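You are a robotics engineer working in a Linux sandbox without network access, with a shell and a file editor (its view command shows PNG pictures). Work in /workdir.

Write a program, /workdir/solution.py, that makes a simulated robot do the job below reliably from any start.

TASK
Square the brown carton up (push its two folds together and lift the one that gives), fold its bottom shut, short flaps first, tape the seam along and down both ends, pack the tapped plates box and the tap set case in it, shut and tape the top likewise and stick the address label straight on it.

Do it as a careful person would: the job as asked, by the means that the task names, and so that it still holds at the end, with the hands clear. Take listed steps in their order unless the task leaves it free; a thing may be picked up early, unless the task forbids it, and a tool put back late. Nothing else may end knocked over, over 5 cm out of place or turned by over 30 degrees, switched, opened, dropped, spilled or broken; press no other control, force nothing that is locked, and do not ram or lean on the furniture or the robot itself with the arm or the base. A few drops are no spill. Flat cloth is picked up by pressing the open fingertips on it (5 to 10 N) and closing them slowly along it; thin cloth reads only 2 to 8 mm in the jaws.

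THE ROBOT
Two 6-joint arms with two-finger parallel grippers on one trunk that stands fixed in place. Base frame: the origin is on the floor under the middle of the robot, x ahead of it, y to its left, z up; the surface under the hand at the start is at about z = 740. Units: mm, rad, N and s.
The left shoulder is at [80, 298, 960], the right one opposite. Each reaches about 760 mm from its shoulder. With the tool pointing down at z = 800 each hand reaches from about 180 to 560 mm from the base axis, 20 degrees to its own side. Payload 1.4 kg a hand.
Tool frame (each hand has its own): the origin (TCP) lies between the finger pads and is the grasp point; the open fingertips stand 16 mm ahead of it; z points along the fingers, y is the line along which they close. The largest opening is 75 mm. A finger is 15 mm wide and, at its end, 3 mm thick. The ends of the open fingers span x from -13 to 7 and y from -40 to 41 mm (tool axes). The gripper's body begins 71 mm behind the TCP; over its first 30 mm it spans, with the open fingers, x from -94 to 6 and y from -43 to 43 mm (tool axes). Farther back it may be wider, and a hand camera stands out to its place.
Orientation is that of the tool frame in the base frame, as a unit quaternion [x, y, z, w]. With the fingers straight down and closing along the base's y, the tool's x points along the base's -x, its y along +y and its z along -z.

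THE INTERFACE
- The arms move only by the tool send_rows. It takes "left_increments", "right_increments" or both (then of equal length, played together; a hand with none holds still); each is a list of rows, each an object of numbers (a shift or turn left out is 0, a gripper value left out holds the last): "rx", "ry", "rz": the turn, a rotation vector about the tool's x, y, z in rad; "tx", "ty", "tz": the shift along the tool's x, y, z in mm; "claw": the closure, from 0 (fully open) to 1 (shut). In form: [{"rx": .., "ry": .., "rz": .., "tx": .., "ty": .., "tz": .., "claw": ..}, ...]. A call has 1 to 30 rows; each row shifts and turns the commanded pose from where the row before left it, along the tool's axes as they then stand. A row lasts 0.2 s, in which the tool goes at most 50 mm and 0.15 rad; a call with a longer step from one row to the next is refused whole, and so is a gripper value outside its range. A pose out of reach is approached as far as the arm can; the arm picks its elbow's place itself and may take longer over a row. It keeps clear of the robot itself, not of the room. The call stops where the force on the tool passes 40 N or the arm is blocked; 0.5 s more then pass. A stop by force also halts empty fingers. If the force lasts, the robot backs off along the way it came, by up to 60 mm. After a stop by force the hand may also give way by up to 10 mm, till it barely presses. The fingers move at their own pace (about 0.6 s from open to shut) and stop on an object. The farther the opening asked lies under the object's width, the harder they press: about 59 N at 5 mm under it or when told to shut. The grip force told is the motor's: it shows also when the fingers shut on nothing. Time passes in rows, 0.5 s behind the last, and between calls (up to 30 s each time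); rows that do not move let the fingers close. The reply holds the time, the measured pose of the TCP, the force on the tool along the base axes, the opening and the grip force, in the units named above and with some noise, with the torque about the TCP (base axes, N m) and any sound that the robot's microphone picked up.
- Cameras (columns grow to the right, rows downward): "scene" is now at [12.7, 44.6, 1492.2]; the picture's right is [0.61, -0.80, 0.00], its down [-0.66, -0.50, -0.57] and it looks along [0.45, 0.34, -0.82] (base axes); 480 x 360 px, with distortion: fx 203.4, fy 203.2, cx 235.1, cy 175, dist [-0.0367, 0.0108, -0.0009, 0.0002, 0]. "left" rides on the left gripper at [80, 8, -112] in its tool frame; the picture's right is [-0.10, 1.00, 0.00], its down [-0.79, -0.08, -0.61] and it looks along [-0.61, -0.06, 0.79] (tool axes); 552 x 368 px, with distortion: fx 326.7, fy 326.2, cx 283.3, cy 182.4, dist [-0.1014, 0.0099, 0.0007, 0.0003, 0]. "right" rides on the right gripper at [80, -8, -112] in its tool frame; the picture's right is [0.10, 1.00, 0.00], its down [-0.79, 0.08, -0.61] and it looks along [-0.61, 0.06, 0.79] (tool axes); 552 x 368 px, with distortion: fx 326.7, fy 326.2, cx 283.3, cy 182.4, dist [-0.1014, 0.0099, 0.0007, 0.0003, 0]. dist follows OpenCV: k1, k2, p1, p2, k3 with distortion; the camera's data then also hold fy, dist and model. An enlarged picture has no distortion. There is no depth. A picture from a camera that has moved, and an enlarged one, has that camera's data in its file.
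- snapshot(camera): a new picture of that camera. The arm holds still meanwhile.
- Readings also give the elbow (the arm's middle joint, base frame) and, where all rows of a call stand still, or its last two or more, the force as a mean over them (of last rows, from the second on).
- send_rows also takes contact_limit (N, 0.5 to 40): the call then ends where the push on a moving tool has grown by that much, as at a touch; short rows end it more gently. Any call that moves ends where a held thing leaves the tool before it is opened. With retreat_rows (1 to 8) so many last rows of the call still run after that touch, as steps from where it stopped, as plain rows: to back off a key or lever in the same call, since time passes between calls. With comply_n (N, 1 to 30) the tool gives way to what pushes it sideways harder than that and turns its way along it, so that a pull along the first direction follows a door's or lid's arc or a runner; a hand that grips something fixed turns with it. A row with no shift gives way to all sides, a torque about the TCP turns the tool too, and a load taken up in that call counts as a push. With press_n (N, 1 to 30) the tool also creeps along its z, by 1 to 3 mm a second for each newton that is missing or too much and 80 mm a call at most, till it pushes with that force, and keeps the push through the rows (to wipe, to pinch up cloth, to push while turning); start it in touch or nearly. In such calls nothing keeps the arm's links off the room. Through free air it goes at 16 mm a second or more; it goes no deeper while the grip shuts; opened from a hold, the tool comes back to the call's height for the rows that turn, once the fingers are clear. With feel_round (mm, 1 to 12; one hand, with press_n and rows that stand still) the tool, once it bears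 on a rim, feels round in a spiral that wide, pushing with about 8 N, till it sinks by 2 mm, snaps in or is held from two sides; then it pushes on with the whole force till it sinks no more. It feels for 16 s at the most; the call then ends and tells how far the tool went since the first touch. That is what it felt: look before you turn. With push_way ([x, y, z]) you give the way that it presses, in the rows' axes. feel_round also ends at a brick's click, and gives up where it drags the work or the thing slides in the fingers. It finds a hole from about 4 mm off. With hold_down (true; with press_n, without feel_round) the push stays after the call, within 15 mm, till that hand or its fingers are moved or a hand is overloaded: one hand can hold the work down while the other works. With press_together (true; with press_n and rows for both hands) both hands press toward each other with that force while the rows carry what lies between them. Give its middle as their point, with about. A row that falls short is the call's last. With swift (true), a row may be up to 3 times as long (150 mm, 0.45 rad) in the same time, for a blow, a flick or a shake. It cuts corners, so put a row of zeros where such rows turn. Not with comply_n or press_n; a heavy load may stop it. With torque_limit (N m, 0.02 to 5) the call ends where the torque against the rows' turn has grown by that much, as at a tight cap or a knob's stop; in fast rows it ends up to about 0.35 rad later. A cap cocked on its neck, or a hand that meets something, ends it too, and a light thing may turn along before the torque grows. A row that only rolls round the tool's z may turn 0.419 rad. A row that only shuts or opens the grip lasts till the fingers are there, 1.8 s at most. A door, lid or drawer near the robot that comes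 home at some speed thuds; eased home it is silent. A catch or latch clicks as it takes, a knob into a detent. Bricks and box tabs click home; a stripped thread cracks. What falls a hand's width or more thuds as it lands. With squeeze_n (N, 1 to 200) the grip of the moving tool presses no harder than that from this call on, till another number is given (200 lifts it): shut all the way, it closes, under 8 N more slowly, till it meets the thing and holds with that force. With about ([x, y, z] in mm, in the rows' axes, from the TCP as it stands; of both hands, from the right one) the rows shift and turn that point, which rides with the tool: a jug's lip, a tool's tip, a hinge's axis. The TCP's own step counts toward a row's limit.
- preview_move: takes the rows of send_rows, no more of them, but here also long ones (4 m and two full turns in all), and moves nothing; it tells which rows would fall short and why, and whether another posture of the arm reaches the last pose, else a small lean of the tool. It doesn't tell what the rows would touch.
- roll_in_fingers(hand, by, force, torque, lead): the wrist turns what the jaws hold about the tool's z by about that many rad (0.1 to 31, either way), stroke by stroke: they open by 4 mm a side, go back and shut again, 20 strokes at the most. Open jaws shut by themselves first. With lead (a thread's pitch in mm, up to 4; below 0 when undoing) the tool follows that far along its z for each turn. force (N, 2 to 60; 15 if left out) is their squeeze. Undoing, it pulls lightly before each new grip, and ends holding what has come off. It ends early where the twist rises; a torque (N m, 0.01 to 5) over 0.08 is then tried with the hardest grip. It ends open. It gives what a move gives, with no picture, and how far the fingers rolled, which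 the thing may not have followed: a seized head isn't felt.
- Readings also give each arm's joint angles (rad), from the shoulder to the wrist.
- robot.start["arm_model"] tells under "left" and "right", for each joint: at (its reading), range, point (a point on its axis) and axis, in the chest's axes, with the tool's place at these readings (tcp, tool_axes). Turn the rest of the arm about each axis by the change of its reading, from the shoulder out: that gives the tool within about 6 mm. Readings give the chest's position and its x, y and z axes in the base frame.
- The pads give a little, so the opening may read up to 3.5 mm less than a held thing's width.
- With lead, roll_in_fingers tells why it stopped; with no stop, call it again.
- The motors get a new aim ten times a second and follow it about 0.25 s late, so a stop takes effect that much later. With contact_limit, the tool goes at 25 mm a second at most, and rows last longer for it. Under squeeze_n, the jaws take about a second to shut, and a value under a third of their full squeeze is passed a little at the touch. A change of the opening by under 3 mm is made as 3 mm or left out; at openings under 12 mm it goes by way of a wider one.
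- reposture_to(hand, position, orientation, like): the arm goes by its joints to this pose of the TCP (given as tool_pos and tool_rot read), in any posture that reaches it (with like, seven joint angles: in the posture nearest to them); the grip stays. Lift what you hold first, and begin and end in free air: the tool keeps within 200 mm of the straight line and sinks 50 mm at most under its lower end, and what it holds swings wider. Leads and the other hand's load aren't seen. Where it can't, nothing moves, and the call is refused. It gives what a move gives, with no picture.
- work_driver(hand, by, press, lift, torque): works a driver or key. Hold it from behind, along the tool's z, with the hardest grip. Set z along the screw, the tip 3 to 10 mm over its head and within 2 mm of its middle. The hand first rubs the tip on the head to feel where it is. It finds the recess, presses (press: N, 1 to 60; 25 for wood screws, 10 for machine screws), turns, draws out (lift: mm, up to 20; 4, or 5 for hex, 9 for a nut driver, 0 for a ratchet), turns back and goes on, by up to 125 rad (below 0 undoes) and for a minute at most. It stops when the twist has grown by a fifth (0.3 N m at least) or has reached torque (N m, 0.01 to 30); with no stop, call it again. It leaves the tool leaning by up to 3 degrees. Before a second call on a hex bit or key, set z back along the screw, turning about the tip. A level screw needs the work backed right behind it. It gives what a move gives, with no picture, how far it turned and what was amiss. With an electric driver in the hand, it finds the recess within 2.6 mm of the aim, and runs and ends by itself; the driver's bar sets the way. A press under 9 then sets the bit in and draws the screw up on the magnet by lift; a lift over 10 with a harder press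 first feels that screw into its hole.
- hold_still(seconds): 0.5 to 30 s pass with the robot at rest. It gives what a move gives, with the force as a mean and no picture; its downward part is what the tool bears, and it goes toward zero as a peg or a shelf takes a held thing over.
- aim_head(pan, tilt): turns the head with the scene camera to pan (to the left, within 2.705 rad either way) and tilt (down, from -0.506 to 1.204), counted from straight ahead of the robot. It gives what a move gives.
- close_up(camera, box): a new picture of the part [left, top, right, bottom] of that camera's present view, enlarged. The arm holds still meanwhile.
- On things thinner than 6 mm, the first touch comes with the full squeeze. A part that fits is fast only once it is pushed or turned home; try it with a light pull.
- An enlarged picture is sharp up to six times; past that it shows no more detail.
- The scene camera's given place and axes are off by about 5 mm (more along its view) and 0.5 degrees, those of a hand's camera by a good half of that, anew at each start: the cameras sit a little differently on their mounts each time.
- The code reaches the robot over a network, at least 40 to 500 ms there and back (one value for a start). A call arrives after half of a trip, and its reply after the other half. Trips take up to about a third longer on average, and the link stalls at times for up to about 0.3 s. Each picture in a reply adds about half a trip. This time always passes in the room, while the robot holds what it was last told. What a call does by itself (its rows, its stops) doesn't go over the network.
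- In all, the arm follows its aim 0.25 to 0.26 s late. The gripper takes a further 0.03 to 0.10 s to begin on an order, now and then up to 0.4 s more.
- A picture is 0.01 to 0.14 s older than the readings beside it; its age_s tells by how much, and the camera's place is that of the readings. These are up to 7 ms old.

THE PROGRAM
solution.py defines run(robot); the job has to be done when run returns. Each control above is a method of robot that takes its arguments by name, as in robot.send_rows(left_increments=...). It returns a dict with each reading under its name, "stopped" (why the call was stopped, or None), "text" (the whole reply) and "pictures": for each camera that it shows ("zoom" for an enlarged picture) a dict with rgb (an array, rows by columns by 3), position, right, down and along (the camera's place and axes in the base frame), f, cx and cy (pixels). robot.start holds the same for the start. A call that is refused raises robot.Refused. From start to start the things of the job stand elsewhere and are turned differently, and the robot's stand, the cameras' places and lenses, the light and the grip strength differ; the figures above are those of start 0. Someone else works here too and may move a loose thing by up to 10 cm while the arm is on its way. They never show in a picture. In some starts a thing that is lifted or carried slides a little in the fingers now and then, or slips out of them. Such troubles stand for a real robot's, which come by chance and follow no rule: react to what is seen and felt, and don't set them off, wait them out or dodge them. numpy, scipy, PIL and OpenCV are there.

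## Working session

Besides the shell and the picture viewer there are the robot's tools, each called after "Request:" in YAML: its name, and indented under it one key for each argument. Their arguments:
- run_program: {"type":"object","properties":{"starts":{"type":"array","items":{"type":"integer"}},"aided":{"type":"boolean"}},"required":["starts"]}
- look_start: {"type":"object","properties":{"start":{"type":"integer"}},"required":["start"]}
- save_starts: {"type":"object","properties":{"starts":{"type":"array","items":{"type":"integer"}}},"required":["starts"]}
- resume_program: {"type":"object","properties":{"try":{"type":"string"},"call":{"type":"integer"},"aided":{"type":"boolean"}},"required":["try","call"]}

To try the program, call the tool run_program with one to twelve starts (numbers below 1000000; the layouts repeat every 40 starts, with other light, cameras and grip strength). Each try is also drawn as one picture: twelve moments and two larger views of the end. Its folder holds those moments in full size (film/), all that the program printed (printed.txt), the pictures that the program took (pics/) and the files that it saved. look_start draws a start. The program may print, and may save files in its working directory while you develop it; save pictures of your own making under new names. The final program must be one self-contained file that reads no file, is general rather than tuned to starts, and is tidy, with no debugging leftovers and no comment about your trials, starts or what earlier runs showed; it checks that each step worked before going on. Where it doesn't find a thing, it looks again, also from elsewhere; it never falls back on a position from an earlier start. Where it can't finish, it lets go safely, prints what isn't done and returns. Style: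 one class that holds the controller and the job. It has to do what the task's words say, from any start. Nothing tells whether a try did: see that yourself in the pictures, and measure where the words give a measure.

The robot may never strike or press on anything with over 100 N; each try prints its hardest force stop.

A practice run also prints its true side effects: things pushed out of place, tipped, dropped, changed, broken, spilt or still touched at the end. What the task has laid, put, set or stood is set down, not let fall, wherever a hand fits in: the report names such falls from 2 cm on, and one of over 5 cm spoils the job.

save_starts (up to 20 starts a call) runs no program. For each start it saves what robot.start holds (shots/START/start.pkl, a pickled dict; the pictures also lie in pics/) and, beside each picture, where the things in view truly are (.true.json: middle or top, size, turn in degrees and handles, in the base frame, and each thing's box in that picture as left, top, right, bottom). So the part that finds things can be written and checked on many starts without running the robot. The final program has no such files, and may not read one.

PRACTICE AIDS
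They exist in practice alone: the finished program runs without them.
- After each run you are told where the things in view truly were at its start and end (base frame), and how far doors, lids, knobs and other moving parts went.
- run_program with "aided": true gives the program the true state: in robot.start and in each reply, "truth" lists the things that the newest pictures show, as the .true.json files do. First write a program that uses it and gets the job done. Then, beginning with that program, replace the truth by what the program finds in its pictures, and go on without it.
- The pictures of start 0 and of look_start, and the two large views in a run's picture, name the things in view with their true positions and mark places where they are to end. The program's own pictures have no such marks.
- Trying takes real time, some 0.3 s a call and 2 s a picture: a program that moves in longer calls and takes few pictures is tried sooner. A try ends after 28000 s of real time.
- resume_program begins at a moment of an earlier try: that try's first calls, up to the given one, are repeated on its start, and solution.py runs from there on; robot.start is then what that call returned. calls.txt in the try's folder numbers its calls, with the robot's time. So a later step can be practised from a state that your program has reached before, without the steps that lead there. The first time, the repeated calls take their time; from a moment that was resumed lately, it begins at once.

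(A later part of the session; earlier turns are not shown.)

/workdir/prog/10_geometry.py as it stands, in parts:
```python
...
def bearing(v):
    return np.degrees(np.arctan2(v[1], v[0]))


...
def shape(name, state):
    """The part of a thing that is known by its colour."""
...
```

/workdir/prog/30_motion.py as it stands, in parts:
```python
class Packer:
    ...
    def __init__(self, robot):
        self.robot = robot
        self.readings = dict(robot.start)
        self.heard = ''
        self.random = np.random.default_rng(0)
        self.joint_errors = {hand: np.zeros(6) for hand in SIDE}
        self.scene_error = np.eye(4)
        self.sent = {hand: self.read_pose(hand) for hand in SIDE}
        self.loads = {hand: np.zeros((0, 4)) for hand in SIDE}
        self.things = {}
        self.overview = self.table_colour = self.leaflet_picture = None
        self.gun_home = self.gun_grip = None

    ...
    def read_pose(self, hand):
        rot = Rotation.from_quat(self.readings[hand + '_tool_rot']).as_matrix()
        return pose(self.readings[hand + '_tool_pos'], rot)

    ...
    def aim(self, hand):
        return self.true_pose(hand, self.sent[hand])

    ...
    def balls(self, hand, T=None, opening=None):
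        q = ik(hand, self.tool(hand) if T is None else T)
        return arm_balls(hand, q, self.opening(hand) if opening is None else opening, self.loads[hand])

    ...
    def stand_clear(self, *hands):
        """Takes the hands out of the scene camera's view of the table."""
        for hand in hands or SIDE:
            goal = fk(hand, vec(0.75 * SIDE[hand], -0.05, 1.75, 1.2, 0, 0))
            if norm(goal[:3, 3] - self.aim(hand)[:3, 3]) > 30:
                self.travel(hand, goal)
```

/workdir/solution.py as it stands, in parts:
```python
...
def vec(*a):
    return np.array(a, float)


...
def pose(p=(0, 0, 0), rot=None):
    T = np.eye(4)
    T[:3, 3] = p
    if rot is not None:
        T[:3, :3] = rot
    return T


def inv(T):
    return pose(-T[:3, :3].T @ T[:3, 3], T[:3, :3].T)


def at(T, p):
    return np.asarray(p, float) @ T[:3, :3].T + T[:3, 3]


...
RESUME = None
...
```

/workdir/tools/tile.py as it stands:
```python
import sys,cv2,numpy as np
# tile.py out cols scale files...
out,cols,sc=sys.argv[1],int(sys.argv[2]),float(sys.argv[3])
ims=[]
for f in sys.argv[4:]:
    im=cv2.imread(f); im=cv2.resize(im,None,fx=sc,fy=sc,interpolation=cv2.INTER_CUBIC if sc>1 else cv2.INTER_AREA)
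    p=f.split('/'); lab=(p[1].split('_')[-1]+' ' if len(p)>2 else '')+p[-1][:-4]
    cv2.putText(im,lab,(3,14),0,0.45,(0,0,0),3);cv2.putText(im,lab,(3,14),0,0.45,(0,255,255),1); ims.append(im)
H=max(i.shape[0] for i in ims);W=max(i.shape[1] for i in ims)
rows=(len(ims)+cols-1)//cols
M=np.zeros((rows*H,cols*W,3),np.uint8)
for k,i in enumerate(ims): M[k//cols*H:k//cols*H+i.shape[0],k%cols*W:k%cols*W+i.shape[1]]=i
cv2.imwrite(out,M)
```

```bash
cd /workdir && for f in e3 e4 e7 e10 e11 e12 e13 e14 e16 e19 e20; do echo "## $f"; cat exp/$f.py; done
```

```text
## e3
def experiment(c):
    c.head(0,0.95);c.snap()
    k=c.T['brown carton']; C=pose(k['centre'][:2]+[740],rz(k['yaw']+90))
    RL=axes((0,-np.sin(0.9),-np.cos(0.9)),vec(-1,0,0))
    RR=axes((0,0.15,-1),vec(-1,0,0))
    def arc(th,r): return C@tip((-15,-100-r*np.cos(np.radians(th)),r*np.sin(np.radians(th))),RR)
    Lp=C@tip((-15,102,1),RL,(0,0,15))
    c.swing(left=shifted(Lp,vec(0,15,100)),right=shifted(arc(1,155),UP*100),claws={L:0,R:0})
    c.move(left=shifted(Lp,vec(0,15,0)),right=arc(1,155),v=100);c.say('down',L,R)
    c.move(left=Lp,right=arc(1,142),v=30);c.say('in',L,R);c.state()
    c.move(right=arc(1,135),v=30);c.say('in',L,R);c.zoom(C[:3,3]+vec(0,-70,50),90);c.state()
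    c.move(right=[arc(5,130),arc(10,127),arc(20,125)],v=50);c.say('20',L,R);c.state()
    th=20
    for goal in (45,70,90,105,115):
        c.move(right=[arc(t,125) for t in np.arange(th,goal+1,5)],v=100);c.say(str(goal),R);c.zoom(C[:3,3]+vec(0,-70,50),90);c.state()
        th=goal-40
        c.move(right=[arc(t,125) for t in np.arange(goal,th-1,-5)],v=100);c.state()
    c.wait(10);c.state()
## e4
def experiment(c):
    C=pose((412,-10,740))
    RR=axes((0,0.15,-1),vec(-1,0,0))
    def arc(th,r): return C@tip((-15,-100-r*np.cos(np.radians(th)),r*np.sin(np.radians(th))),RR)
    th=78
    for goal in (0,125,135):
        if goal:
            c.move(right=[arc(t,125) for t in np.arange(th,goal+1,5)],v=100);c.say(str(goal),R,L);c.zoom(C[:3,3]+vec(0,-70,50),90);c.state()
            c.wait(5)
            th=goal
        for t2 in (85,65,45):
            if t2<th:
                c.move(right=[arc(t,125) for t in np.arange(th,t2-1,-5)],v=100);c.say('back %d'%t2,R);c.state();th=t2
    c.wait(10);c.state()
## e7
def pinch(P,gap,F=0,g=50,yaw=0,half=102):
    out={}
    for h in (L,R):
        n=rz(yaw)@vec(0,1 if h==R else -1,0);p=P-n*(half+gap)
        T=tip(p,axes(n*np.sin(np.radians(g))-UP*np.cos(np.radians(g)),rz(yaw)@vec(-1,0,0)))
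        out[h]=loaded(h,T,(p,n*F))
    return out
def experiment(c):
    c.move(left=shifted(c.cmd[L],vec(0,20,100)),right=shifted(c.cmd[R],UP*50))
    P=vec(404-30,-14,812)
    c.swing(**pinch(P+UP*20,30),claws={L:0,R:0});c.move(**pinch(P,2),v=50);c.say('at',L,R)
    c.move(**pinch(P,2,4),v=50);c.say('sq',L,R);c.state()
    for k in range(1,8):
        c.move(**pinch(P+UP*16*k,2,4),v=50);c.say('up',L,R);c.state()
    c.zoom(P+UP*50,90)
    c.move(**pinch(P+UP*74,2,4),v=30);c.say('down',L,R);c.state()
    c.move(**pinch(P+UP*74,30),v=30);c.state();carton_true(c);c.zoom(P+UP*50,90)
## e10
def experiment(c):
    c.snap();P,y=cframe(c);C={h:pose(P+UP*42,rz(y+90*SG[h])) for h in SG}
    c.move(left=[hold_pose(L,C[L],160,90,24),hold_pose(L,C[L],102,90,24)],right=flap_pose(R,C[R],102,-25,55,0,35,24))
    c.move(left=[c.cmd[L]]*3+[hold_pose(L,C[L],102,25,24)],right=flap_pose(R,C[R],102,-20,55,60,35,24),claws={L:60,R:60});c.grip(L,0);c.say('held',L);c.state()
    a0=-20
    def fp(a): return flap_pose(R,C[R],102,a,np.interp(a,[40,90],[55,45]),np.interp(a,[110,160],[60,22]),np.interp(a,[40,130],[35,0]),24,np.interp(a,[0,15,50,90],[0,6,6,4]))
    for a in (5,10,15,20,30,45,60,75,90,110,130,140,150,160):
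        c.move(right=[fp(b) for b in np.linspace(a0,a,1+abs(a-a0)//5)[1:]],claws={R:np.interp(a,[110,160],[60,22])},v=100);a0=a
        o=c.now['right_opening'];t=at(inv(C[R])@c.tool(R),(0,o/2+2,15))-vec(102,0,0);F=-C[R][:3,:3].T@c.force(R)
        print(a,'flap',c.T['right bottom flap']['now'],c.T['left bottom flap']['now'],c.T['left wall']['now'],'tip',t,'F',F,'FL',c.force(L),o)
    c.zoom(P+UP*50,70);c.wait(8)
    c.move(right=[fp(b) for b in range(150,60,-10)],claws={R:60},v=60);c.state()
## e11
def experiment(c):
    c.snap();P,y=cframe(c);C={h:pose(P+UP*46,rz(y+(0 if h==L else 180))) for h in SG}
    H=fold2(c,R,C[R],72,90,0,c.tool(L))
    c.move(left=c.tool(L));c.grip(L,60)
    c.move(left=[hold_pose(L,C[L],72,95,35),hold_pose(L,C[L],125,95,35),flap_pose(L,C[L],72,-15,55,60,0,30)]);flaps(c)
    H2=fold2(c,L,C[L],72,90,30,H);flaps(c);c.say('',L,R)
    c.wait(8);c.zoom(P,70)
    c.move(**{h:[flap_pose(h,C[h],72,b,50,60,20,30*(h==L)) for b in range(85,20,-10)] for h in SG});flaps(c)
## e12
def experiment(c):
    c.snap();P,y=cframe(c);d=rz(y)@vec(0,1,0);top=P+UP*47.5
    c.move(**{h:eased(h,shifted(c.cmd[h],vec(0,SG[h]*60,40))) for h in SG})
    take_gun(c)
    RL=axes(-d*0.5-UP*0.87,d)
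    c.move(left=tip(top+d*50+UP*60,RL),claws={L:50})
    for z in (30,15,5,0): servo(c,{L:tip(top+d*50+UP*z,RL)},v=60);c.say('press',L);flaps(c)
    g=lambda s,z,a,F=(0,0,0):gun_cmd(gun_pose(top+d*s+UP*z,a,d),GRIP,F)
    for a in (90,100,110,120): print(a,np.degrees(ik(R,g(-150,-50,a))[0]),np.degrees(ik(R,g(-116,12,a))[0]))
    c.swing(right=g(-190,30,105));c.move(right=g(-135,-55,105));gun_say(c,GRIP,'ready');c.zoom(top,90)
## e13
def experiment(c):
    c.snap();P,y=cframe(c);d=rz(y)@vec(0,1,0);top=P+UP*47.5;e=rz(y)@vec(1,0,0)
    g=lambda s,z,a,F=(0,0,0):gun_cmd(gun_pose(top+d*s+UP*z+vec(-4,-4,6)+e*4,a,d),GRIP,F)
    def look(tag,z=1):
        G=c.tool(R)@inv(GRIP);q=G[:3,3]-top-vec(-4,-4,6);F=c.force(R);print('#%d'%c.n,tag,'s %.1f e %.1f z %.1f Fd %.1f Fz %.1f'%(q@d,q@e,q[2],F@d,F[2]),c.now['right_ft_torque'],end='');flaps(c)
        if z:c.zoom(G[:3,3]-d*30,55)
    c.move(right=[g(-116,-5,105,d*3),g(-116,28,100),g(-90,28,95)],v=50);look('over',0)
    c.move(right=g(-90,12,95,-UP*6),v=30);look('down')
    c.move(right=g(-65,12,95,-UP*6),v=30);look('top',0)
    c.move(right=g(-40,12,95,-UP*6),v=30);look('top')
    c.move(left=[shifted(c.tool(L),UP*30),shifted(c.tool(L),vec(-30,200,60))],v=100);look('L off')
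    for s,a in ((0,90),(40,80),(80,70),(98,65)):
        c.move(right=g(s,12,a,-UP*6),v=30);look('top',s in(40,98))
## e14
def experiment(c):
    c.snap();P,y=vec(408.5,-16.5,856),50.2;d=rz(y)@vec(0,1,0);top=P+UP*47.5;e=rz(y)@vec(1,0,0)
    g=lambda s,z,a,F=(0,0,0):gun_cmd(gun_pose(top+d*s+UP*z+vec(-4,-4,6)+e*4,a,d),GRIP,F)
    def look(tag,z=0):
        G=c.tool(R)@inv(GRIP);q=G[:3,3]-top-vec(-4,-4,6);F=c.force(R);print('#%d'%c.n,tag,'s %.1f e %.1f z %.1f a %.1f Fd %.1f Fz %.1f'%(q@d,q@e,q[2],np.degrees(np.arctan2(-G[2,0],-G[:3,0]@d)),F@d,F[2]),c.now['right_ft_torque'],c.T['brown carton']['centre'])
        if z:c.snap(L)
    RL=axes((-0.1,-0.85,-0.5),vec(-1,0,0.4));p=top+d*10+e*55
    c.move(left=[tip(p+vec(0,100,40),RL),tip(p+UP*20,RL)],claws={L:0});c.move(left=loaded(L,tip(p,RL),(p,-UP*8)),v=50);c.say('L',L)
    c.move(right=[g(98,25,65),g(130,25,65),g(130,-8,65)],v=50);look('over')
    c.move(right=g(116,-8,65,-d*2),v=30);look('wall',1)
    c.move(right=g(116,-30,65,-d*2),v=30);look('down')
    c.move(right=g(116,-55,65,-d*4),v=30);look('down',1)
    for a in (58,52,47,42):
        c.move(right=g(116,-55,a,-d*4),v=30);look('tilt')
    c.move(right=g(150,-55,55),v=30);look('off',1)
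    c.move(right=g(150,60,65),v=60);look('up',1)
    c.swing(right=gun_cmd(gun_pose(vec(400,-220,950),90,d),GRIP));c.zoom(top,60)
## e16
def experiment(c):
    c.snap();P0,y=cframe(c);print(P0,y)
    P=P0+rz(y)@vec(0,0,25)
    c.move(**pinch(P+UP*90,30,yaw=y));c.move(**pinch(P,25,yaw=y));c.move(**pinch(P,2,6,yaw=y),v=50)
    for k in range(6):
        c.move(**pinch(P-UP*4*k,2,6,yaw=y),v=20);print(k,at(c.tool(L),TIP),at(c.tool(R),TIP),c.force(L),c.force(R))
    c.move(**pinch(P,15,yaw=y),v=50)
    P=P0+rz(y)@vec(-30,0,-15)
    c.move(**pinch(P,15,yaw=y));c.move(**pinch(P,2,6,yaw=y),v=50)
    for k in range(1,7):
        c.move(**pinch(P+UP*8*k,2,6,yaw=y),v=40);flaps(c,'top')
    c.zoom(P+UP*50,90)
    for z in (835,825,817):
        P[2]=z;c.move(**pinch(P,2,6,yaw=y),v=30);flaps(c,'top')
    c.move(**pinch(P,30,yaw=y),v=30);c.state();carton_true(c);c.move(**pinch(P+UP*130,40,yaw=y,g=30));c.zoom(P,90)
## e19
def lab(c):
    t=c.T['address label'];print('   label',t['n']==c.n,t['centre'],t['yaw'],t['tilt'],t['size'],t['foot_top_z'],'feeder',c.T['label feeder']['centre'])
def experiment(c):
    c.head(0.2,0.95);t=c.T['address label'];X=vec(*t['centre']);c.zoom(X,40)
    E=X+vec(-57,0,0)
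    for roll in (90,-90):
        rot=axes(ry(28)@vec(1,0,0),-UP)@rz(roll);print(roll,np.degrees(ik(L,tip(E,rot))[0]))
    rot=axes(ry(28)@vec(1,0,0),vec(0,-1,0))
    c.move(left=shifted(c.cmd[L],UP*20),claws={L:30});c.swing(left=tip(E+vec(-30,0,80),rot),right=pose((430,20,850),axes((0.5,1,-0.25),-UP)@ry(30)));c.move(left=tip(E+vec(-15,0,0),rot));c.snap(L);c.snap(R)
    c.move(left=tip(E+vec(14,0,0),rot),v=40);c.say('in',L);lab(c);c.snap(R);c.grip(L,0);c.say('grip',L);lab(c);c.snap(R)
    for d in ((4,0,3),(-15,0,10),(-50,0,20),(-100,0,30),(-120,0,80)):
        c.move(left=tip(E+d,rot),v=40);c.say('pull',L);lab(c)
    c.snap(R);c.snap(L);c.zoom(X+vec(-80,0,40),60)
## e20
def experiment(c):
    rng=np.random.default_rng(1);X=vec(640,-70,820);P={L:[],R:[]}
    for h in SG:
        while len(P[h])<14:
            cam=vec(rng.uniform(250,450),SG[h]*rng.uniform(130,300),rng.uniform(980,1150))
            a=unit(X-cam+rng.normal(0,25,3));rot=axes(a,-UP)@rz(rng.uniform(-100,100))@ry(37.7)
            T=pose(cam-rot@vec(80,0,-112),rot)
            if ik(h,T)[1]>0.1 and T[2,3]>920 and SG[h]*T[1,3]>90 and T[0,3]<520 and SG[h]*at(T,(-97,0,-80))[1]>70:P[h].append(T)
    c.head(0,0.95);c.swing(left=pose((280,330,1000),DOWN),right=pose((280,-330,1000),DOWN),claws={L:0,R:0});c.zoom(vec(680,-70,860),75);c.zoom(vec(450,-70,740),75);c.zoom(vec(450,230,740),75)
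    for l,r in zip(P[L],P[R]):
        c.swing(left=l,right=r);c.wait(0.5);c.snap(L);c.snap(R);c.zoom(l[:3,3],40);c.zoom(r[:3,3],40)
```

```bash
cd /workdir && cat tools/cal.py tools/cal2.py tools/cal3.py; cat src/ctl.py | head -80
```

```text
exec(open('/workdir/tools/u.py').read())
from scipy.optimize import least_squares
sift=cv2.SIFT_create(contrastThreshold=0.02)
def gray(p): return cv2.cvtColor(p['rgb'],cv2.COLOR_RGB2GRAY)
def camT(p): return pose(p['position'],np.column_stack([p['right'],p['down'],p['along']]))
def withT(p,T): return dict(p,position=T[:3,3],right=T[:3,0],down=T[:3,1],along=T[:3,2])
def se(x): return pose(x[:3],Rotation.from_rotvec(np.radians(x[3:6])).as_matrix())
def flat(p,F,s=1.5):
    U,V=np.meshgrid(np.arange(-260,260,1/s),np.arange(-200,200,1/s));X=at(F,np.stack([U,V,0*U],-1));uv=project(p,X).astype(np.float32)
    return cv2.remap(gray(p),uv[...,0],uv[...,1],cv2.INTER_CUBIC)
def hp(a):
    a=np.log(a.astype(np.float32)+20);return cv2.GaussianBlur(a,(0,0),1.5)-cv2.GaussianBlur(a,(0,0),6)
def un(px,s=1.5): return np.c_[px/s-(260,200),np.zeros(len(px))]
def pnp(p,X,uv):
    T=camT(p);r=least_squares(lambda x:(project(withT(p,T@se(x)),X)-uv).ravel(),np.zeros(6),loss='cauchy',f_scale=0.5)
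    return withT(p,T@se(r.x)),np.median(abs(r.fun))
out={}
for s in (19,1,2,9):
    d='/workdir/runs/039_start%d'%s;lg=pickle.load(open(d+'/log.pkl','rb'))
    t=[t for e in lg for t in e.get('truth') or [] if t['name']=='leaflet'][0]
    F=pose(t['centre'],rz(t['yaw'])@rx(63))@pose((0,0,0));F[:3,3]+=rz(t['yaw']+90)@vec(-29,0,0);F=F@pose(rot=rx(180))
    ref=pic(d+'/pics/004_zoom.png');A=flat(ref,F)
    m=(cv2.GaussianBlur(A,(0,0),1)>0.5*(np.percentile(A[100:500,100:680],60)+np.percentile(A[:40],80))).astype(np.uint8)
    c=max(cv2.findContours(m,cv2.RETR_EXTERNAL,cv2.CHAIN_APPROX_NONE)[0],key=cv2.contourArea);r=cv2.minAreaRect(c);print(s,'rect',np.array(r[0])/1.5-(260,200),np.array(r[1])/1.5,r[2])
    ka,da=sift.detectAndCompute(cv2.GaussianBlur(A,(0,0),1),None);HA=hp(A)
    mk=np.zeros_like(A);mk[70:530,65:715]=255;pts=cv2.goodFeaturesToTrack(cv2.GaussianBlur(A,(0,0),2),250,0.02,14,mask=mk,blockSize=11).reshape(-1,2).astype(int)
    reads=[e for e in lg if 'left_tool_pos' in e];rows=[]
    for f in sorted(glob.glob(d+'/pics/*_left.png')+glob.glob(d+'/pics/*_right.png'))[2:]:
        p=pic(f);h=L if 'left' in f else R;B=flat(p,F);kb,db=sift.detectAndCompute(B,None)
        M=[a for a,b in cv2.BFMatcher().knnMatch(da,db,k=2) if a.distance<0.8*b.distance]
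        a=np.float32([ka[m.queryIdx].pt for m in M]);b=np.float32([kb[m.trainIdx].pt for m in M])
        if len(M)<8:continue
        H,ok=cv2.findHomography(a,b,cv2.RANSAC,3);ok=ok.ravel()>0
        if ok.sum()<12:continue
        q,_=pnp(p,at(F,un(a[ok])),project(p,at(F,un(b[ok]))))
        for it in range(2):
            HB=hp(flat(q,F));a=[];b=[]
            for x,y in pts:
                S=cv2.matchTemplate(HB[y-20:y+21,x-20:x+21],HA[y-14:y+15,x-14:x+15],cv2.TM_CCOEFF_NORMED);_,v,_,(i,j)=cv2.minMaxLoc(S)
                if v>0.85 and 0<i<12 and 0<j<12:
                    a.append((x,y));b.append((x+i-6+(S[j,i-1]-S[j,i+1])/2/(S[j,i-1]+S[j,i+1]-2*v),y+j-6+(S[j-1,i]-S[j+1,i])/2/(S[j-1,i]+S[j+1,i]-2*v)))
            if len(a)<15:break
            X=at(F,un(np.array(a)));uv=project(q,at(F,un(np.array(b))));q,res=pnp(q,X,uv)
        else:
            e=min(reads,key=lambda e:np.linalg.norm(at(tool(e,h),(80,8 if h==L else -8,-112))-p['position']))
            p.pop('rgb');rows.append(dict(h=h,p=p,X=X,uv=uv,uv0=project(ref,X),T=tool(e,h),true=camT(q),res=res))
    ref.pop('rgb');out[s]=dict(rows=rows,ref=ref,F=F);print(len(rows),np.mean([len(r['X']) for r in rows]),np.mean([r['res'] for r in rows]))
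pickle.dump(out,open('/tmp/cal.pkl','wb'))
for r in sorted(out[19]['rows'],key=lambda r:r['h']):
    W=r['true']@inv(camT(r['p']))@r['T'];E=inv(r['T'])@W
    print(r['h'][0],np.degrees(ik(r['h'],r['T'])[0]).round(),'world',W[:3,3]-r['T'][:3,3],np.degrees(rotvec(W[:3,:3]@r['T'][:3,:3].T)),'tool',E[:3,3],np.degrees(rotvec(E[:3,:3])))
exec(open('/workdir/tools/cal.py').read().split('out={}')[0])
out=pickle.load(open('/tmp/cal.pkl','rb'))
def grav(h,q):
    sh,el,pi,ya,T=arm_points(h,q)
    return sum(joint_torques(h,q,p,UP*w) for p,w in (((sh+el)/2,0),))+joint_torques(h,q,el,UP*14)*(1,1,0,0,0,0)+joint_torques(h,q,pi,UP*8)*(1,1,1,0,0,0)+joint_torques(h,q,ya,UP*6)*(1,1,1,1,0,0)+joint_torques(h,q,at(T,(-40,0,-90)),UP*8)
def fit(s,use):
    D=out[s];F=D['F'];rows=D['rows']
    for r in rows:r['q']=ik(r['h'],r['T'])[0];r['g']=grav(r['h'],r['q'])/1000
    sig=np.r_[5,5,8,.5,.5,.5,20,5,5,np.tile(np.r_[[4]*6,3,3,4,.3,.3,.3,np.array([1,1,1,2,2,2])*use[0],np.array([8,8,8,2,2,2])*use[1]],2)]
    def model(x):
        x=x*sig;ref=withT(D['ref'],camT(D['ref'])@se(x[:6]));P=F@se(np.r_[0,0,x[6:9],0]);res=[];Ws=[]
        for r in rows:
            a=x[9:33] if r['h']==L else x[33:];B=pose((60,300 if r['h']==L else -300,900))
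            W=B@se(a[18:24])@inv(B)@fk(r['h'],r['q']+np.radians(a[:6]-a[12:18]*r['g']));Ws.append(W)
            d=rays(ref,r['uv0'][::3]);X=ref['position']+d*((P[:3,3]-ref['position'])@P[:3,2]/(d@P[:3,2]))[:,None]
            res.append((project(withT(r['p'],W@inv(r['T'])@camT(r['p'])@se(a[6:12])),X)-r['uv'][::3]).ravel())
        return np.concatenate(res),Ws,P
    r=least_squares(lambda x:np.r_[model(x)[0]/1.5,x],np.zeros(57));x=r.x*sig;res,Ws,P=model(r.x)
    print(s,use,'rms %.2f'%res.std(),'scene',x[:9])
    for h,a in ((L,x[9:33]),(R,x[33:])):
        e=np.array([W[:3,3]-r['T'][:3,3] for W,r in zip(Ws,rows) if r['h']==h])
        print('  ',h[0],'off',a[:6],'cam',a[6:12],*(('sag',(a[12:18]*10)) if use[0] else ()),*(('base',a[18:]) if use[1] else ()),'tcp',e.mean(0),e.std(0))
for s in (19,1,2,9):
    for use in ((0,0),(1,0))+(((1,1),) if s==19 else ()):fit(s,use)
exec(open('/workdir/tools/cal2.py').read().split('def fit')[0])
S=(19,1,2,9)
for s in S:
    for r in out[s]['rows']:r['q']=ik(r['h'],r['T'])[0];r['g']=grav(r['h'],r['q'])/1000
def fit(s,extra,show=False):
    D=out[s];F=D['F'];rows=D['rows']
    one=np.r_[[3]*6,2,2,2.5,.3,.3,.3,np.array([.1,.1,.1,1,1,1])*extra[0],np.array([.3]*6)*extra[1],np.array([1,2,2])*extra[2],np.ones(6)*extra[3]];n=len(one)
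    sig=np.r_[4,4,7,.5,.5,.5,20,5,5,one,one]
    def model(x):
        x=x*sig;ref=withT(D['ref'],camT(D['ref'])@se(x[:6]));P=F@se(np.r_[0,0,x[6:9],0]);res=[];Ws=[]
        for r in rows:
            a=x[9:9+n] if r['h']==L else x[9+n:]
            W=fk(r['h'],r['q']+np.radians(a[:6]-a[12:18]*r['g']-a[18:24]*np.tanh(r['g']/0.1)+a[27:33]*(r['q']-(0,.2,1.8,.6,0,0))));Ws.append(W)
            d=rays(ref,r['uv0'][::3]);X=ref['position']+d*((P[:3,3]-ref['position'])@P[:3,2]/(d@P[:3,2]))[:,None]
            p=withT(r['p'],W@inv(r['T'])@camT(r['p'])@se(a[6:12]));p.update(f=p['f']*(1+a[24]/100),fy=p['fy']*(1+a[24]/100),cx=p['cx']+a[25],cy=p['cy']+a[26])
            res.append((project(p,X)-r['uv'][::3]).ravel())
        return np.concatenate(res),Ws,P,camT(ref)@inv(camT(D['ref']))
    r=least_squares(lambda x:np.r_[model(x)[0]/.7,x],np.zeros(len(sig)),loss='soft_l1');x=r.x*sig;res,Ws,P,C=model(r.x)
    print(s,extra,'rms %.2f'%res.std(),end='; ')
    if show:
        print('leaf',P[:3,2]*100)
        for a in (x[9:9+n],x[9+n:]):print('   off',a[:6],'cam',a[6:9],'sag',a[12:18]*10,'bl',a[18:24]*10,'K',a[24:27],'gain',a[27:]*10)
    ims=[];Z=[pic(f) for f in sorted(glob.glob('/workdir/runs/039_start%d/pics/*zoom.png'%s))[3:]]
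    for W,r in zip(Ws,rows):
        z=min(Z,key=lambda z:np.linalg.norm(project(z,r['T'][:3,3])-(240,179)));zc=withT(z,C@camT(z));uv=project(zc,at(W,[(7,0,16),(-5,0,16)]));o=uv.mean(0).astype(int)-22
        im=cv2.resize(z['rgb'][o[1]:o[1]+44,o[0]:o[0]+44,::-1],None,fx=3,fy=3,interpolation=cv2.INTER_CUBIC)
        for u in uv:cv2.circle(im,tuple(((u-o+.5)*3).astype(int)),2,(0,0,255),-1)
        if im.std()>25:ims.append(im)
    return (ims+[ims[0]*0]*10)[:10]
for e in ((0,0,0,0),(1,0,0,0),(0,1,0,0),(0,0,1,0),(0,0,0,1)):
    for s in S[:2]:fit(s,e)
    print()
tile(sum([fit(s,(1,1,1,0),True) for s in S],[]),10)
import json, pickle
np.set_printoptions(precision=1, suppress=True, linewidth=200)


class Stop(Exception):
    pass


def tip(p, rot, t=(0, 0, 15)):
    return pose(vec(*p) - rot @ vec(*t), rot)


class Ctl:
    def __init__(self, robot):
        self.robot = robot
        self.now = robot.start
        self.cmd = {h: np.array(RESUME[h]) if RESUME else self.tool(h) for h in (L, R)}
        self.n = 0
        self.T = {}
        self.log = []
        self.took(robot.start, 0)

    def took(self, reply, k=1):
        self.now = {**self.now, **reply}
        self.n += k
        for t in reply.get('truth') or []:
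            self.T[t['name'].replace('brown carton ', '')] = dict(t, n=self.n)
        self.log.append(dict({k: v for k, v in reply.items() if k != 'pictures'}, n=self.n, cmd={h: self.cmd[h].copy() for h in self.cmd}))
        return reply

    def tool(self, h):
        return pose(self.now[h + '_tool_pos'], Rotation.from_quat(self.now[h + '_tool_rot']).as_matrix())

    def force(self, h):
        return np.array(self.now[h + '_wrist_force'])

    def play(self, paths, claws=None, **opt):
        n = max(len(p) for p in paths.values())
        paths = {h: list(p) + [p[-1]] * (n - len(p)) for h, p in paths.items()}
        for i in range(0, n, 30):
            args = {}
            for h, p in paths.items():
                rows = []
                for T in p[i:i + 30]:
                    D = inv(self.cmd[h]) @ T
                    row = dict(zip(('rx', 'ry', 'rz', 'tx', 'ty', 'tz'), map(float, np.r_[rotvec(D[:3, :3]), D[:3, 3]])))
                    if claws and h in claws:
                        row['claw'] = float(np.clip(1 - claws[h] / 75, 0, 1))
                    rows.append(row)
                    self.cmd[h] = T
                args[h + '_increments'] = rows
            r = self.took(self.robot.send_rows(**args, **opt))
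            extra = [l for l in r['text'].split('\n') if not l.startswith(('time_s', 'left_', 'right_', 'chest', 'head', 'stop')) and 'joints allow' not in l]
            if extra or r['stopped']:
                print('  #%d' % self.n, (r['stopped'] or '')[:110], [e[:200] for e in extra])
            if r['stopped'] or 'out of reach' in r['text']:
                for h in paths:
                    self.cmd[h] = self.tool(h)
                if 'contact_limit' not in opt and not getattr(self, 'tolerant', False):
                    raise Stop()
                return False
        return True

    def move(self, left=None, right=None, v=200, w=0.7, claws=None, **opt):
        goals = {h: (g if isinstance(g, list) else [g]) for h, g in ((L, left), (R, right)) if g is not None}
        m = max(map(len, goals.values()))
        paths = {h: [self.cmd[h]] for h in goals}
        for k in range(m):
            legs = {h: (paths[h][-1], g[min(k, len(g) - 1)]) for h, g in goals.items()}
            n = 1
            for A, B in legs.values():
                D = inv(A) @ B
                n = max(n, int(np.ceil(max(np.linalg.norm(D[:3, 3]) / (0.2 * v), np.linalg.norm(rotvec(D[:3, :3])) / (0.2 * w)))))
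            for h, (A, B) in legs.items():
                paths[h] += [between(A, B, (i + 1) / n) for i in range(n)]
        for h, p in paths.items():
            worst = min(p, key=lambda T: ik(h, T)[1])
            if ik(h, worst)[1] < 0:
                print('  UNREACH', h, worst[:3, 3], np.degrees(ik(h, worst)[0]))
        return self.play({h: p[1:] for h, p in paths.items()}, claws, **opt)
```

View /workdir/start0/pics/000_scene.png

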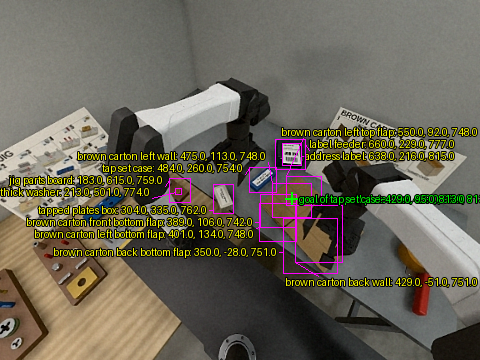

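```bash
cd /workdir && ls runs/039_start19/pics | head -12; python3 tools/tile.py view/a.png 3 1 runs/039_start19/pics/00[456]_zoom.png runs/039_start1/pics/00[456]_zoom.png runs/039_start9/pics/00[456]_zoom.png; cat runs/039_start19/pics/004_zoom.json; cat runs/039_start19/pics/000_left.json; sed -n '/^def project/,$p' src/base.py | head -40
```

```text
000_left.json
000_left.png
000_right.json
000_right.png
000_scene.json
000_scene.png
003_scene.json
003_scene.png
004_zoom.json
004_zoom.png
005_zoom.json
005_zoom.png
{"position": [28.8, -0.0, 1493.4], "right": [0.0002, -1.0, 0.0], "down": [-0.8137, -0.0001, -0.5813], "along": [0.5813, 0.0001, -0.8137], "f": 691.4, "cx": 184.9, "cy": 305.5, "age_s": 0.023}{"position": [249.6, 225.6, 1114.6], "right": [0.1001, 0.995, 0.0041], "down": [0.7858, -0.0815, 0.6132], "along": [0.6104, -0.0582, -0.79], "f": 326.7, "cx": 283.3, "cy": 182.4, "fy": 326.2, "dist": [-0.1014, 0.0099, 0.0007, 0.0003, 0], "model": "radial", "age_s": 0.032}def project(pic, X):
    d = np.asarray(X, float) - pic['position']
    depth = d @ pic['along']
    x, y = d @ pic['right'] / depth, d @ pic['down'] / depth
    if 'dist' in pic:
        k1, k2, p1, p2, k3 = pic['dist']
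        r2 = x * x + y * y
        k = 1 + r2 * (k1 + r2 * (k2 + r2 * k3))
        x, y = x * k + 2 * p1 * x * y + p2 * (r2 + 2 * x * x), y * k + p1 * (r2 + 2 * y * y) + 2 * p2 * x * y
    return np.stack([pic['cx'] + pic['f'] * x, pic['cy'] + pic.get('fy', pic['f']) * y], -1)


def rays(pic, uv):
    uv = np.asarray(uv, float)
    xy = (uv - (pic['cx'], pic['cy'])) / (pic['f'], pic.get('fy', pic['f']))
    if 'dist' in pic:
        xy = cv2.undistortPoints(xy.reshape(-1, 1, 2), np.eye(3), np.asarray(pic['dist'], float)).reshape(xy.shape)
    return xy[..., :1] * pic['right'] + xy[..., 1:] * pic['down'] + pic['along']


def on_level(pic, uv, z):
    d = rays(pic, uv)
    return pic['position'] + d * ((z - pic['position'][2]) / d[..., 2:])


STIFFNESS = np.array([250.0, 250.0, 250.0, 14.0, 13.0, 9.0]) * 1000


def joint_torques(hand, q, point, force):
    """Joint torques (N mm) with which the arm puts a force on the world at a point."""
    shoulder, elbow, pitch, yaw, T = arm_points(hand, q)
    side = vec(-np.sin(q[0]), np.cos(q[0]), 0)
    joints = [(vec(60, 300 if hand == L else -300, 960), UP), (shoulder, side), (elbow, side), (pitch, side),
              (yaw, np.cross(unit(yaw - pitch), side)), (yaw, T[:3, 2])]
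    return np.array([axis @ np.cross(point - origin, force) for origin, axis in joints])


TIP = vec(0, 0, 15)
```

View /workdir/view/a.png

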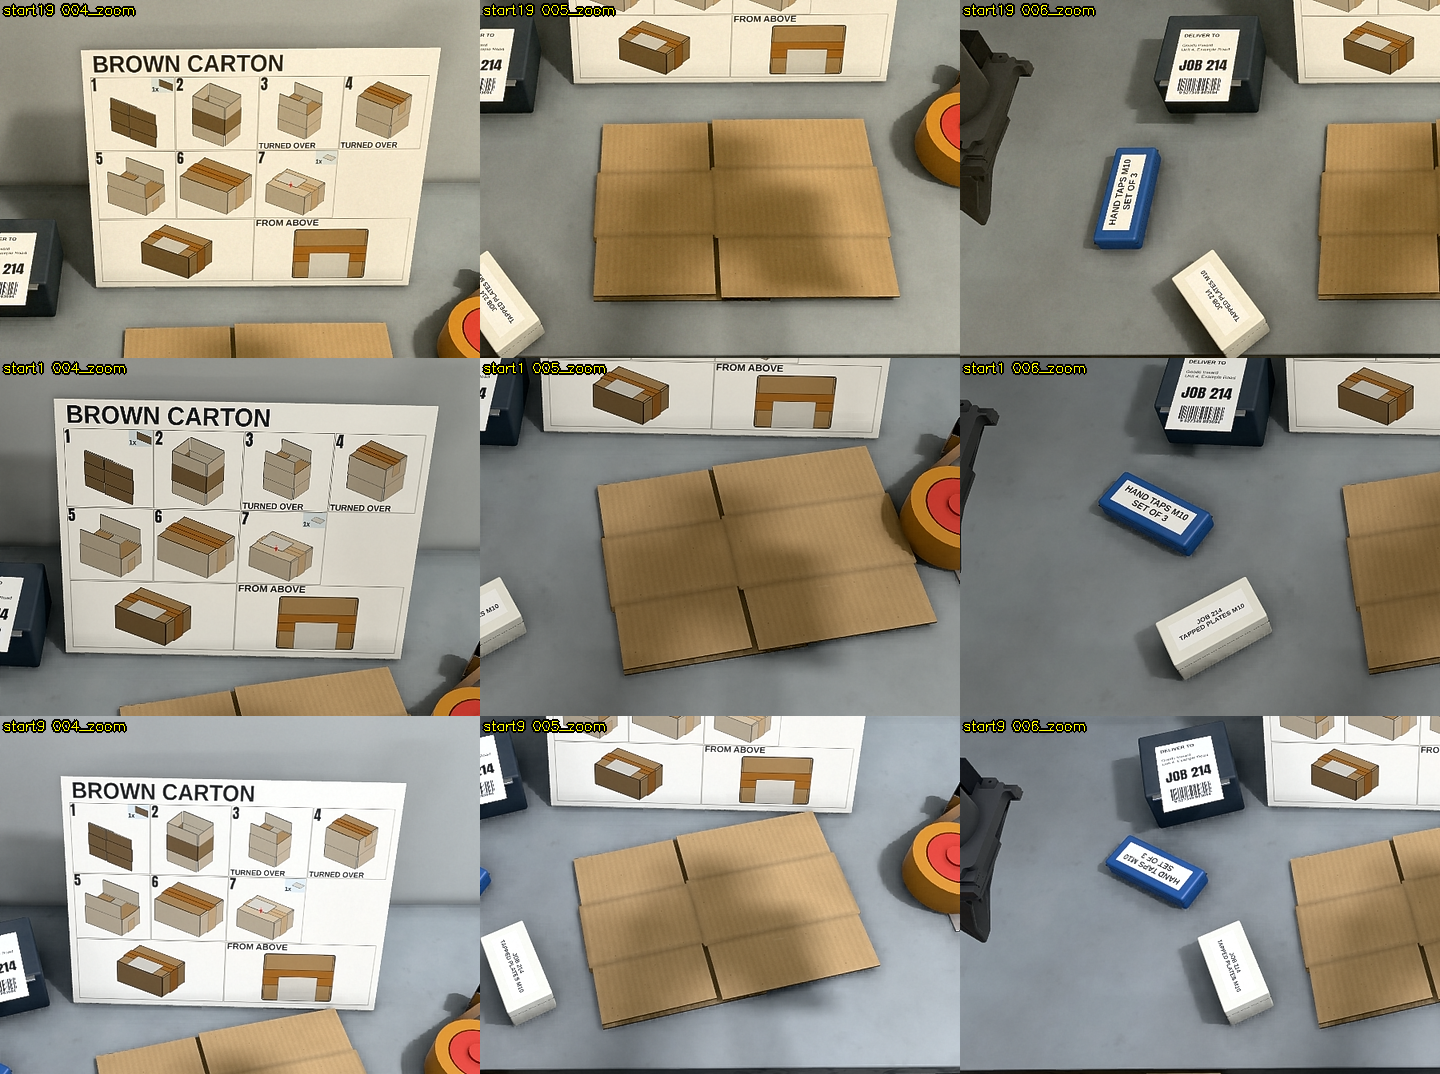

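```bash
cd /workdir && mkdir -p dev && cat > prog/20_vision.py <<'EOF'


# Pictures

def project(picture, points):
    local = at(inv(picture['pose']), points)
    xy = local[..., :2] / np.maximum(local[..., 2:], 1)
    r2 = np.minimum((xy ** 2).sum(-1, keepdims=True), 2.5)
    k1, k2, p1, p2 = picture['dist'][:4]
    bent = xy * (1 + r2 * (k1 + r2 * k2) + 2 * xy @ [[p2], [p1]]) + r2 * vec(p2, p1)
    return picture['middle'] + picture['focus'] * bent


def on_plane(picture, pixels, plane):
    """Where the rays through pixels of an enlarged picture meet the x-y plane of a pose."""
    xy = (np.asarray(pixels) - picture['middle']) / picture['focus']
    rot, origin = picture['pose'][:3, :3], picture['pose'][:3, 3]
    rays = xy @ rot[:, :2].T + rot[:, 2]
    return origin + rays * ((plane[:3, 3] - origin) @ plane[:3, 2] / (rays @ plane[:3, 2]))[..., None]


def sample(image, pixels, outside=np.nan):
    return map_coordinates(image, [pixels[..., 1], pixels[..., 0]], order=1, cval=outside)


def brightness(picture):
    return np.log(picture['rgb'].mean(-1, dtype=np.float32) + 15)


def silhouette(picture, solid, margin=0):
    mask = np.zeros(picture['rgb'].shape[:2], np.uint8)
    for B, half in solid:
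        pixels = np.clip(project(picture, at(B, CORNERS * (half + margin))), -9999, 9999)
        cv2.fillConvexPoly(mask, cv2.convexHull(np.int32(pixels.round())), 1)
    return mask > 0
EOF
cat > prog/40_look.py <<'EOF'

    # Looking

    def picture(self, camera, box=None):
        """A new picture, with the camera's true pose and the part that the arms hide."""
        if box:
            shot = self.call('close_up', camera=camera, box=box)['pictures']['zoom']
        else:
            shot = self.call('snapshot', camera=camera)['pictures'][camera]
        given = pose(shot['position'], np.column_stack([shot['right'], shot['down'], shot['along']]))
        picture = {'rgb': np.asarray(shot['rgb']), 'given': given, 'dist': shot.get('dist', np.zeros(5)),
                   'focus': vec(shot['f'], shot.get('fy', shot['f'])), 'middle': vec(shot['cx'], shot['cy'])}
        hidden = np.zeros(picture['rgb'].shape[:2], np.uint8)
        if camera == 'scene':
            picture['pose'] = given @ self.mount_errors[camera]
            for ball in np.vstack([self.balls(hand) for hand in SIDE]):
                radius = (ball[3] + 16) * shot['f'] / at(inv(given), ball[:3])[2]
                cv2.circle(hidden, project(picture, ball[:3]).astype(int).tolist(), int(radius), 1, -1)
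        else:
            picture['pose'] = self.tool(camera) @ inv(self.read_pose(camera)) @ given @ self.mount_errors[camera]
        return dict(picture, hidden=hidden > 0)

    def view(self, points, margin=40):
        """An enlarged picture of the scene camera that holds the points."""
        pixels = project(self.scene, np.reshape(points, (-1, 1, 3)) + CORNERS * (margin, margin, 0)).reshape(-1, 2)
        size = vec(*self.scene['rgb'].shape[1::-1])
        half = size / 2 * np.clip((np.ptp(pixels, axis=0) / size).max(), 1 / 6, 1)
        middle = np.clip((pixels.min(0) + pixels.max(0)) / 2, half, size - half)
        return self.picture('scene', np.r_[middle - half, middle + half].round().astype(int).tolist())
EOF
python3 - <<'EOF'
import re
p='/workdir/prog/30_motion.py';s=open(p).read()
s=s.replace("        self.scene_error = np.eye(4)\n","        self.mount_errors = {camera: np.eye(4) for camera in ('scene', L, R)}\n")
s=s.replace("self.overview = self.table_colour","self.scene = self.table_colour")
open(p,'w').write("\n"+s)
EOF
cat > dev/dev.py <<'EOF'


import base64, pickle, time, traceback, zlib
np.set_printoptions(precision=1, suppress=True, linewidth=200)
LOG, TRUTH, SAVED, PICS = [], {}, {}, []


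def note_truth(reply):
    for t in reply.get('truth') or []:
        TRUTH[t['name'].replace('brown carton ', '')] = dict(t, n=len(LOG))


class Dev(Packer):
    def call(self, control, **arguments):
        reply = super().call(control, **arguments)
        who = [f.name for f in traceback.extract_stack() if f.name not in ('call', 'play', 'run', '<module>')][-5:]
        LOG.append(dict({k: v for k, v in reply.items() if k != 'pictures'}, control=control, who=who,
                        tool={h: self.tool(h) for h in SIDE}, aim={h: self.aim(h) for h in SIDE}))
        note_truth(reply)
        if control in ('send_rows', 'hold_still'):
            extra = [l for l in reply['text'].split('\n') if not l.startswith(('time_s', 'left_', 'right_', 'chest', 'head p', 'stop')) and 'joints allow' not in l]
            if extra or reply['stopped']:
                print('  #%d' % (len(LOG) + OFFSET), who[-3:], (reply['stopped'] or '')[:110], [e[:150] for e in extra])
        return reply

    def picture(self, camera, box=None):
        p = super().picture(camera, box)
        PICS.append(dict(p, camera=camera, n=len(LOG) + OFFSET, things=dict(self.things), read={h: self.read_pose(h) for h in SIDE}, tool={h: self.tool(h) for h in SIDE}, truth=dict(TRUTH)))
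        return p

    def checkpoint(self, key):
        SAVED[key] = (len(LOG) + OFFSET, pickle.dumps({k: v for k, v in self.__dict__.items() if k not in ('robot', 'readings')}),
                      {k: v for k, v in self.readings.items() if k not in ('pictures', 'truth', 'arm_model')})


def tflaps(end):
    return [round(TRUTH.get(k + ' ' + end + ' flap', {}).get('now', -99)) for k in ('front', 'back', 'left', 'right')]


def tcarton():
    try:
        W = {k: np.array(TRUTH[k]['centre']) for k in ('left wall', 'right wall')}
        stale = [k for k in W if TRUTH[k]['n'] != len(LOG)]
        return '%s yaw %.1f wall %.0f bottom %s top %s%s' % ((W['left wall'] + W['right wall']) / 2, bearing(W['left wall'] - W['right wall']) - 90, TRUTH['left wall'].get('now', -1), tflaps('bottom'), tflaps('top'), ' STALE' * bool(stale))
    except KeyError:
        return ''


def run(robot):
    p = Dev.__new__(Dev)
    if RESUME:
        state, readings = pickle.loads(zlib.decompress(base64.b64decode(RESUME)))
        p.__init__(type('Start', (), {'start': {**readings, **robot.start}}))
        p.__dict__.update(pickle.loads(state), robot=robot)
    else:
        p.__init__(robot)
    note_truth(robot.start)
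    t0 = time.process_time()
    try:
        experiment(p)
    except Exception:
        print(traceback.format_exc()[-900:])
    finally:
        p.checkpoint('end')
        print('calls', len(LOG), 'pics', len(PICS), 'cpu %.0f' % (time.process_time() - t0))
        open('log.pkl', 'wb').write(zlib.compress(pickle.dumps(dict(log=LOG, saved=SAVED, pics=PICS, offset=OFFSET)), 1))
EOF
cat > build <<'EOF'
#!/usr/bin/env python3
"""build [final] | [-r RUN[_startS] KEY] exp files"""
import sys,glob,pickle,zlib,base64,os,py_compile
os.chdir('/workdir');a=sys.argv[1:]
s=''.join(open(f).read() for f in sorted(glob.glob('prog/*.py')))
open('/tmp/prog.py','w').write(s)
if a!=['final']:
    res,off,key=None,0,None
    if a and a[0]=='-r':
        d=glob.glob('runs/%s*'%a[1])[0] if '_' not in a[1] else 'runs/'+a[1]
        D=pickle.loads(zlib.decompress(open(glob.glob(d+'/**/log.pkl',recursive=True)[0],'rb').read()))
        key=int(a[2]) if a[2].isdigit() else a[2]
        off,state,readings=D['saved'][key];res=base64.b64encode(zlib.compress(pickle.dumps((state,readings)))).decode()
        print('resume',os.path.basename(d),off);a=a[3:]
    s+='\n\nRESUME, OFFSET, FIRST = %r, %d, %r\n'%(res,off,key)+open('dev/dev.py').read()+''.join(open(f).read() for f in a)
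open('solution.py','w').write(s);py_compile.compile('solution.py',doraise=True)
EOF
chmod +x build
cat > exp/d1.py <<'EOF'
def experiment(p):
    p.call('aim_head', pan=0, tilt=0.95);p.stand_clear();p.scene=p.picture('scene')
    p.view([(220,-500,740),(220,450,740),(760,0,1010)],10)
    for k,m in (('red tape gun',160),('address label',90),('tap set case',90),('tapped plates box',90)):
        p.view(TRUTH[k]['centre'],m)
    p.view((vec(*TRUTH['brown carton']['centre'])+TRUTH['back wall']['centre'])/2,200)
    p.view(TRUTH['leaflet']['centre'],220) if 'leaflet' in TRUTH else None
    p.call('aim_head', pan=0, tilt=-0.5);p.picture('scene')
EOF
./build exp/d1.py
```

```text
(no output)
```

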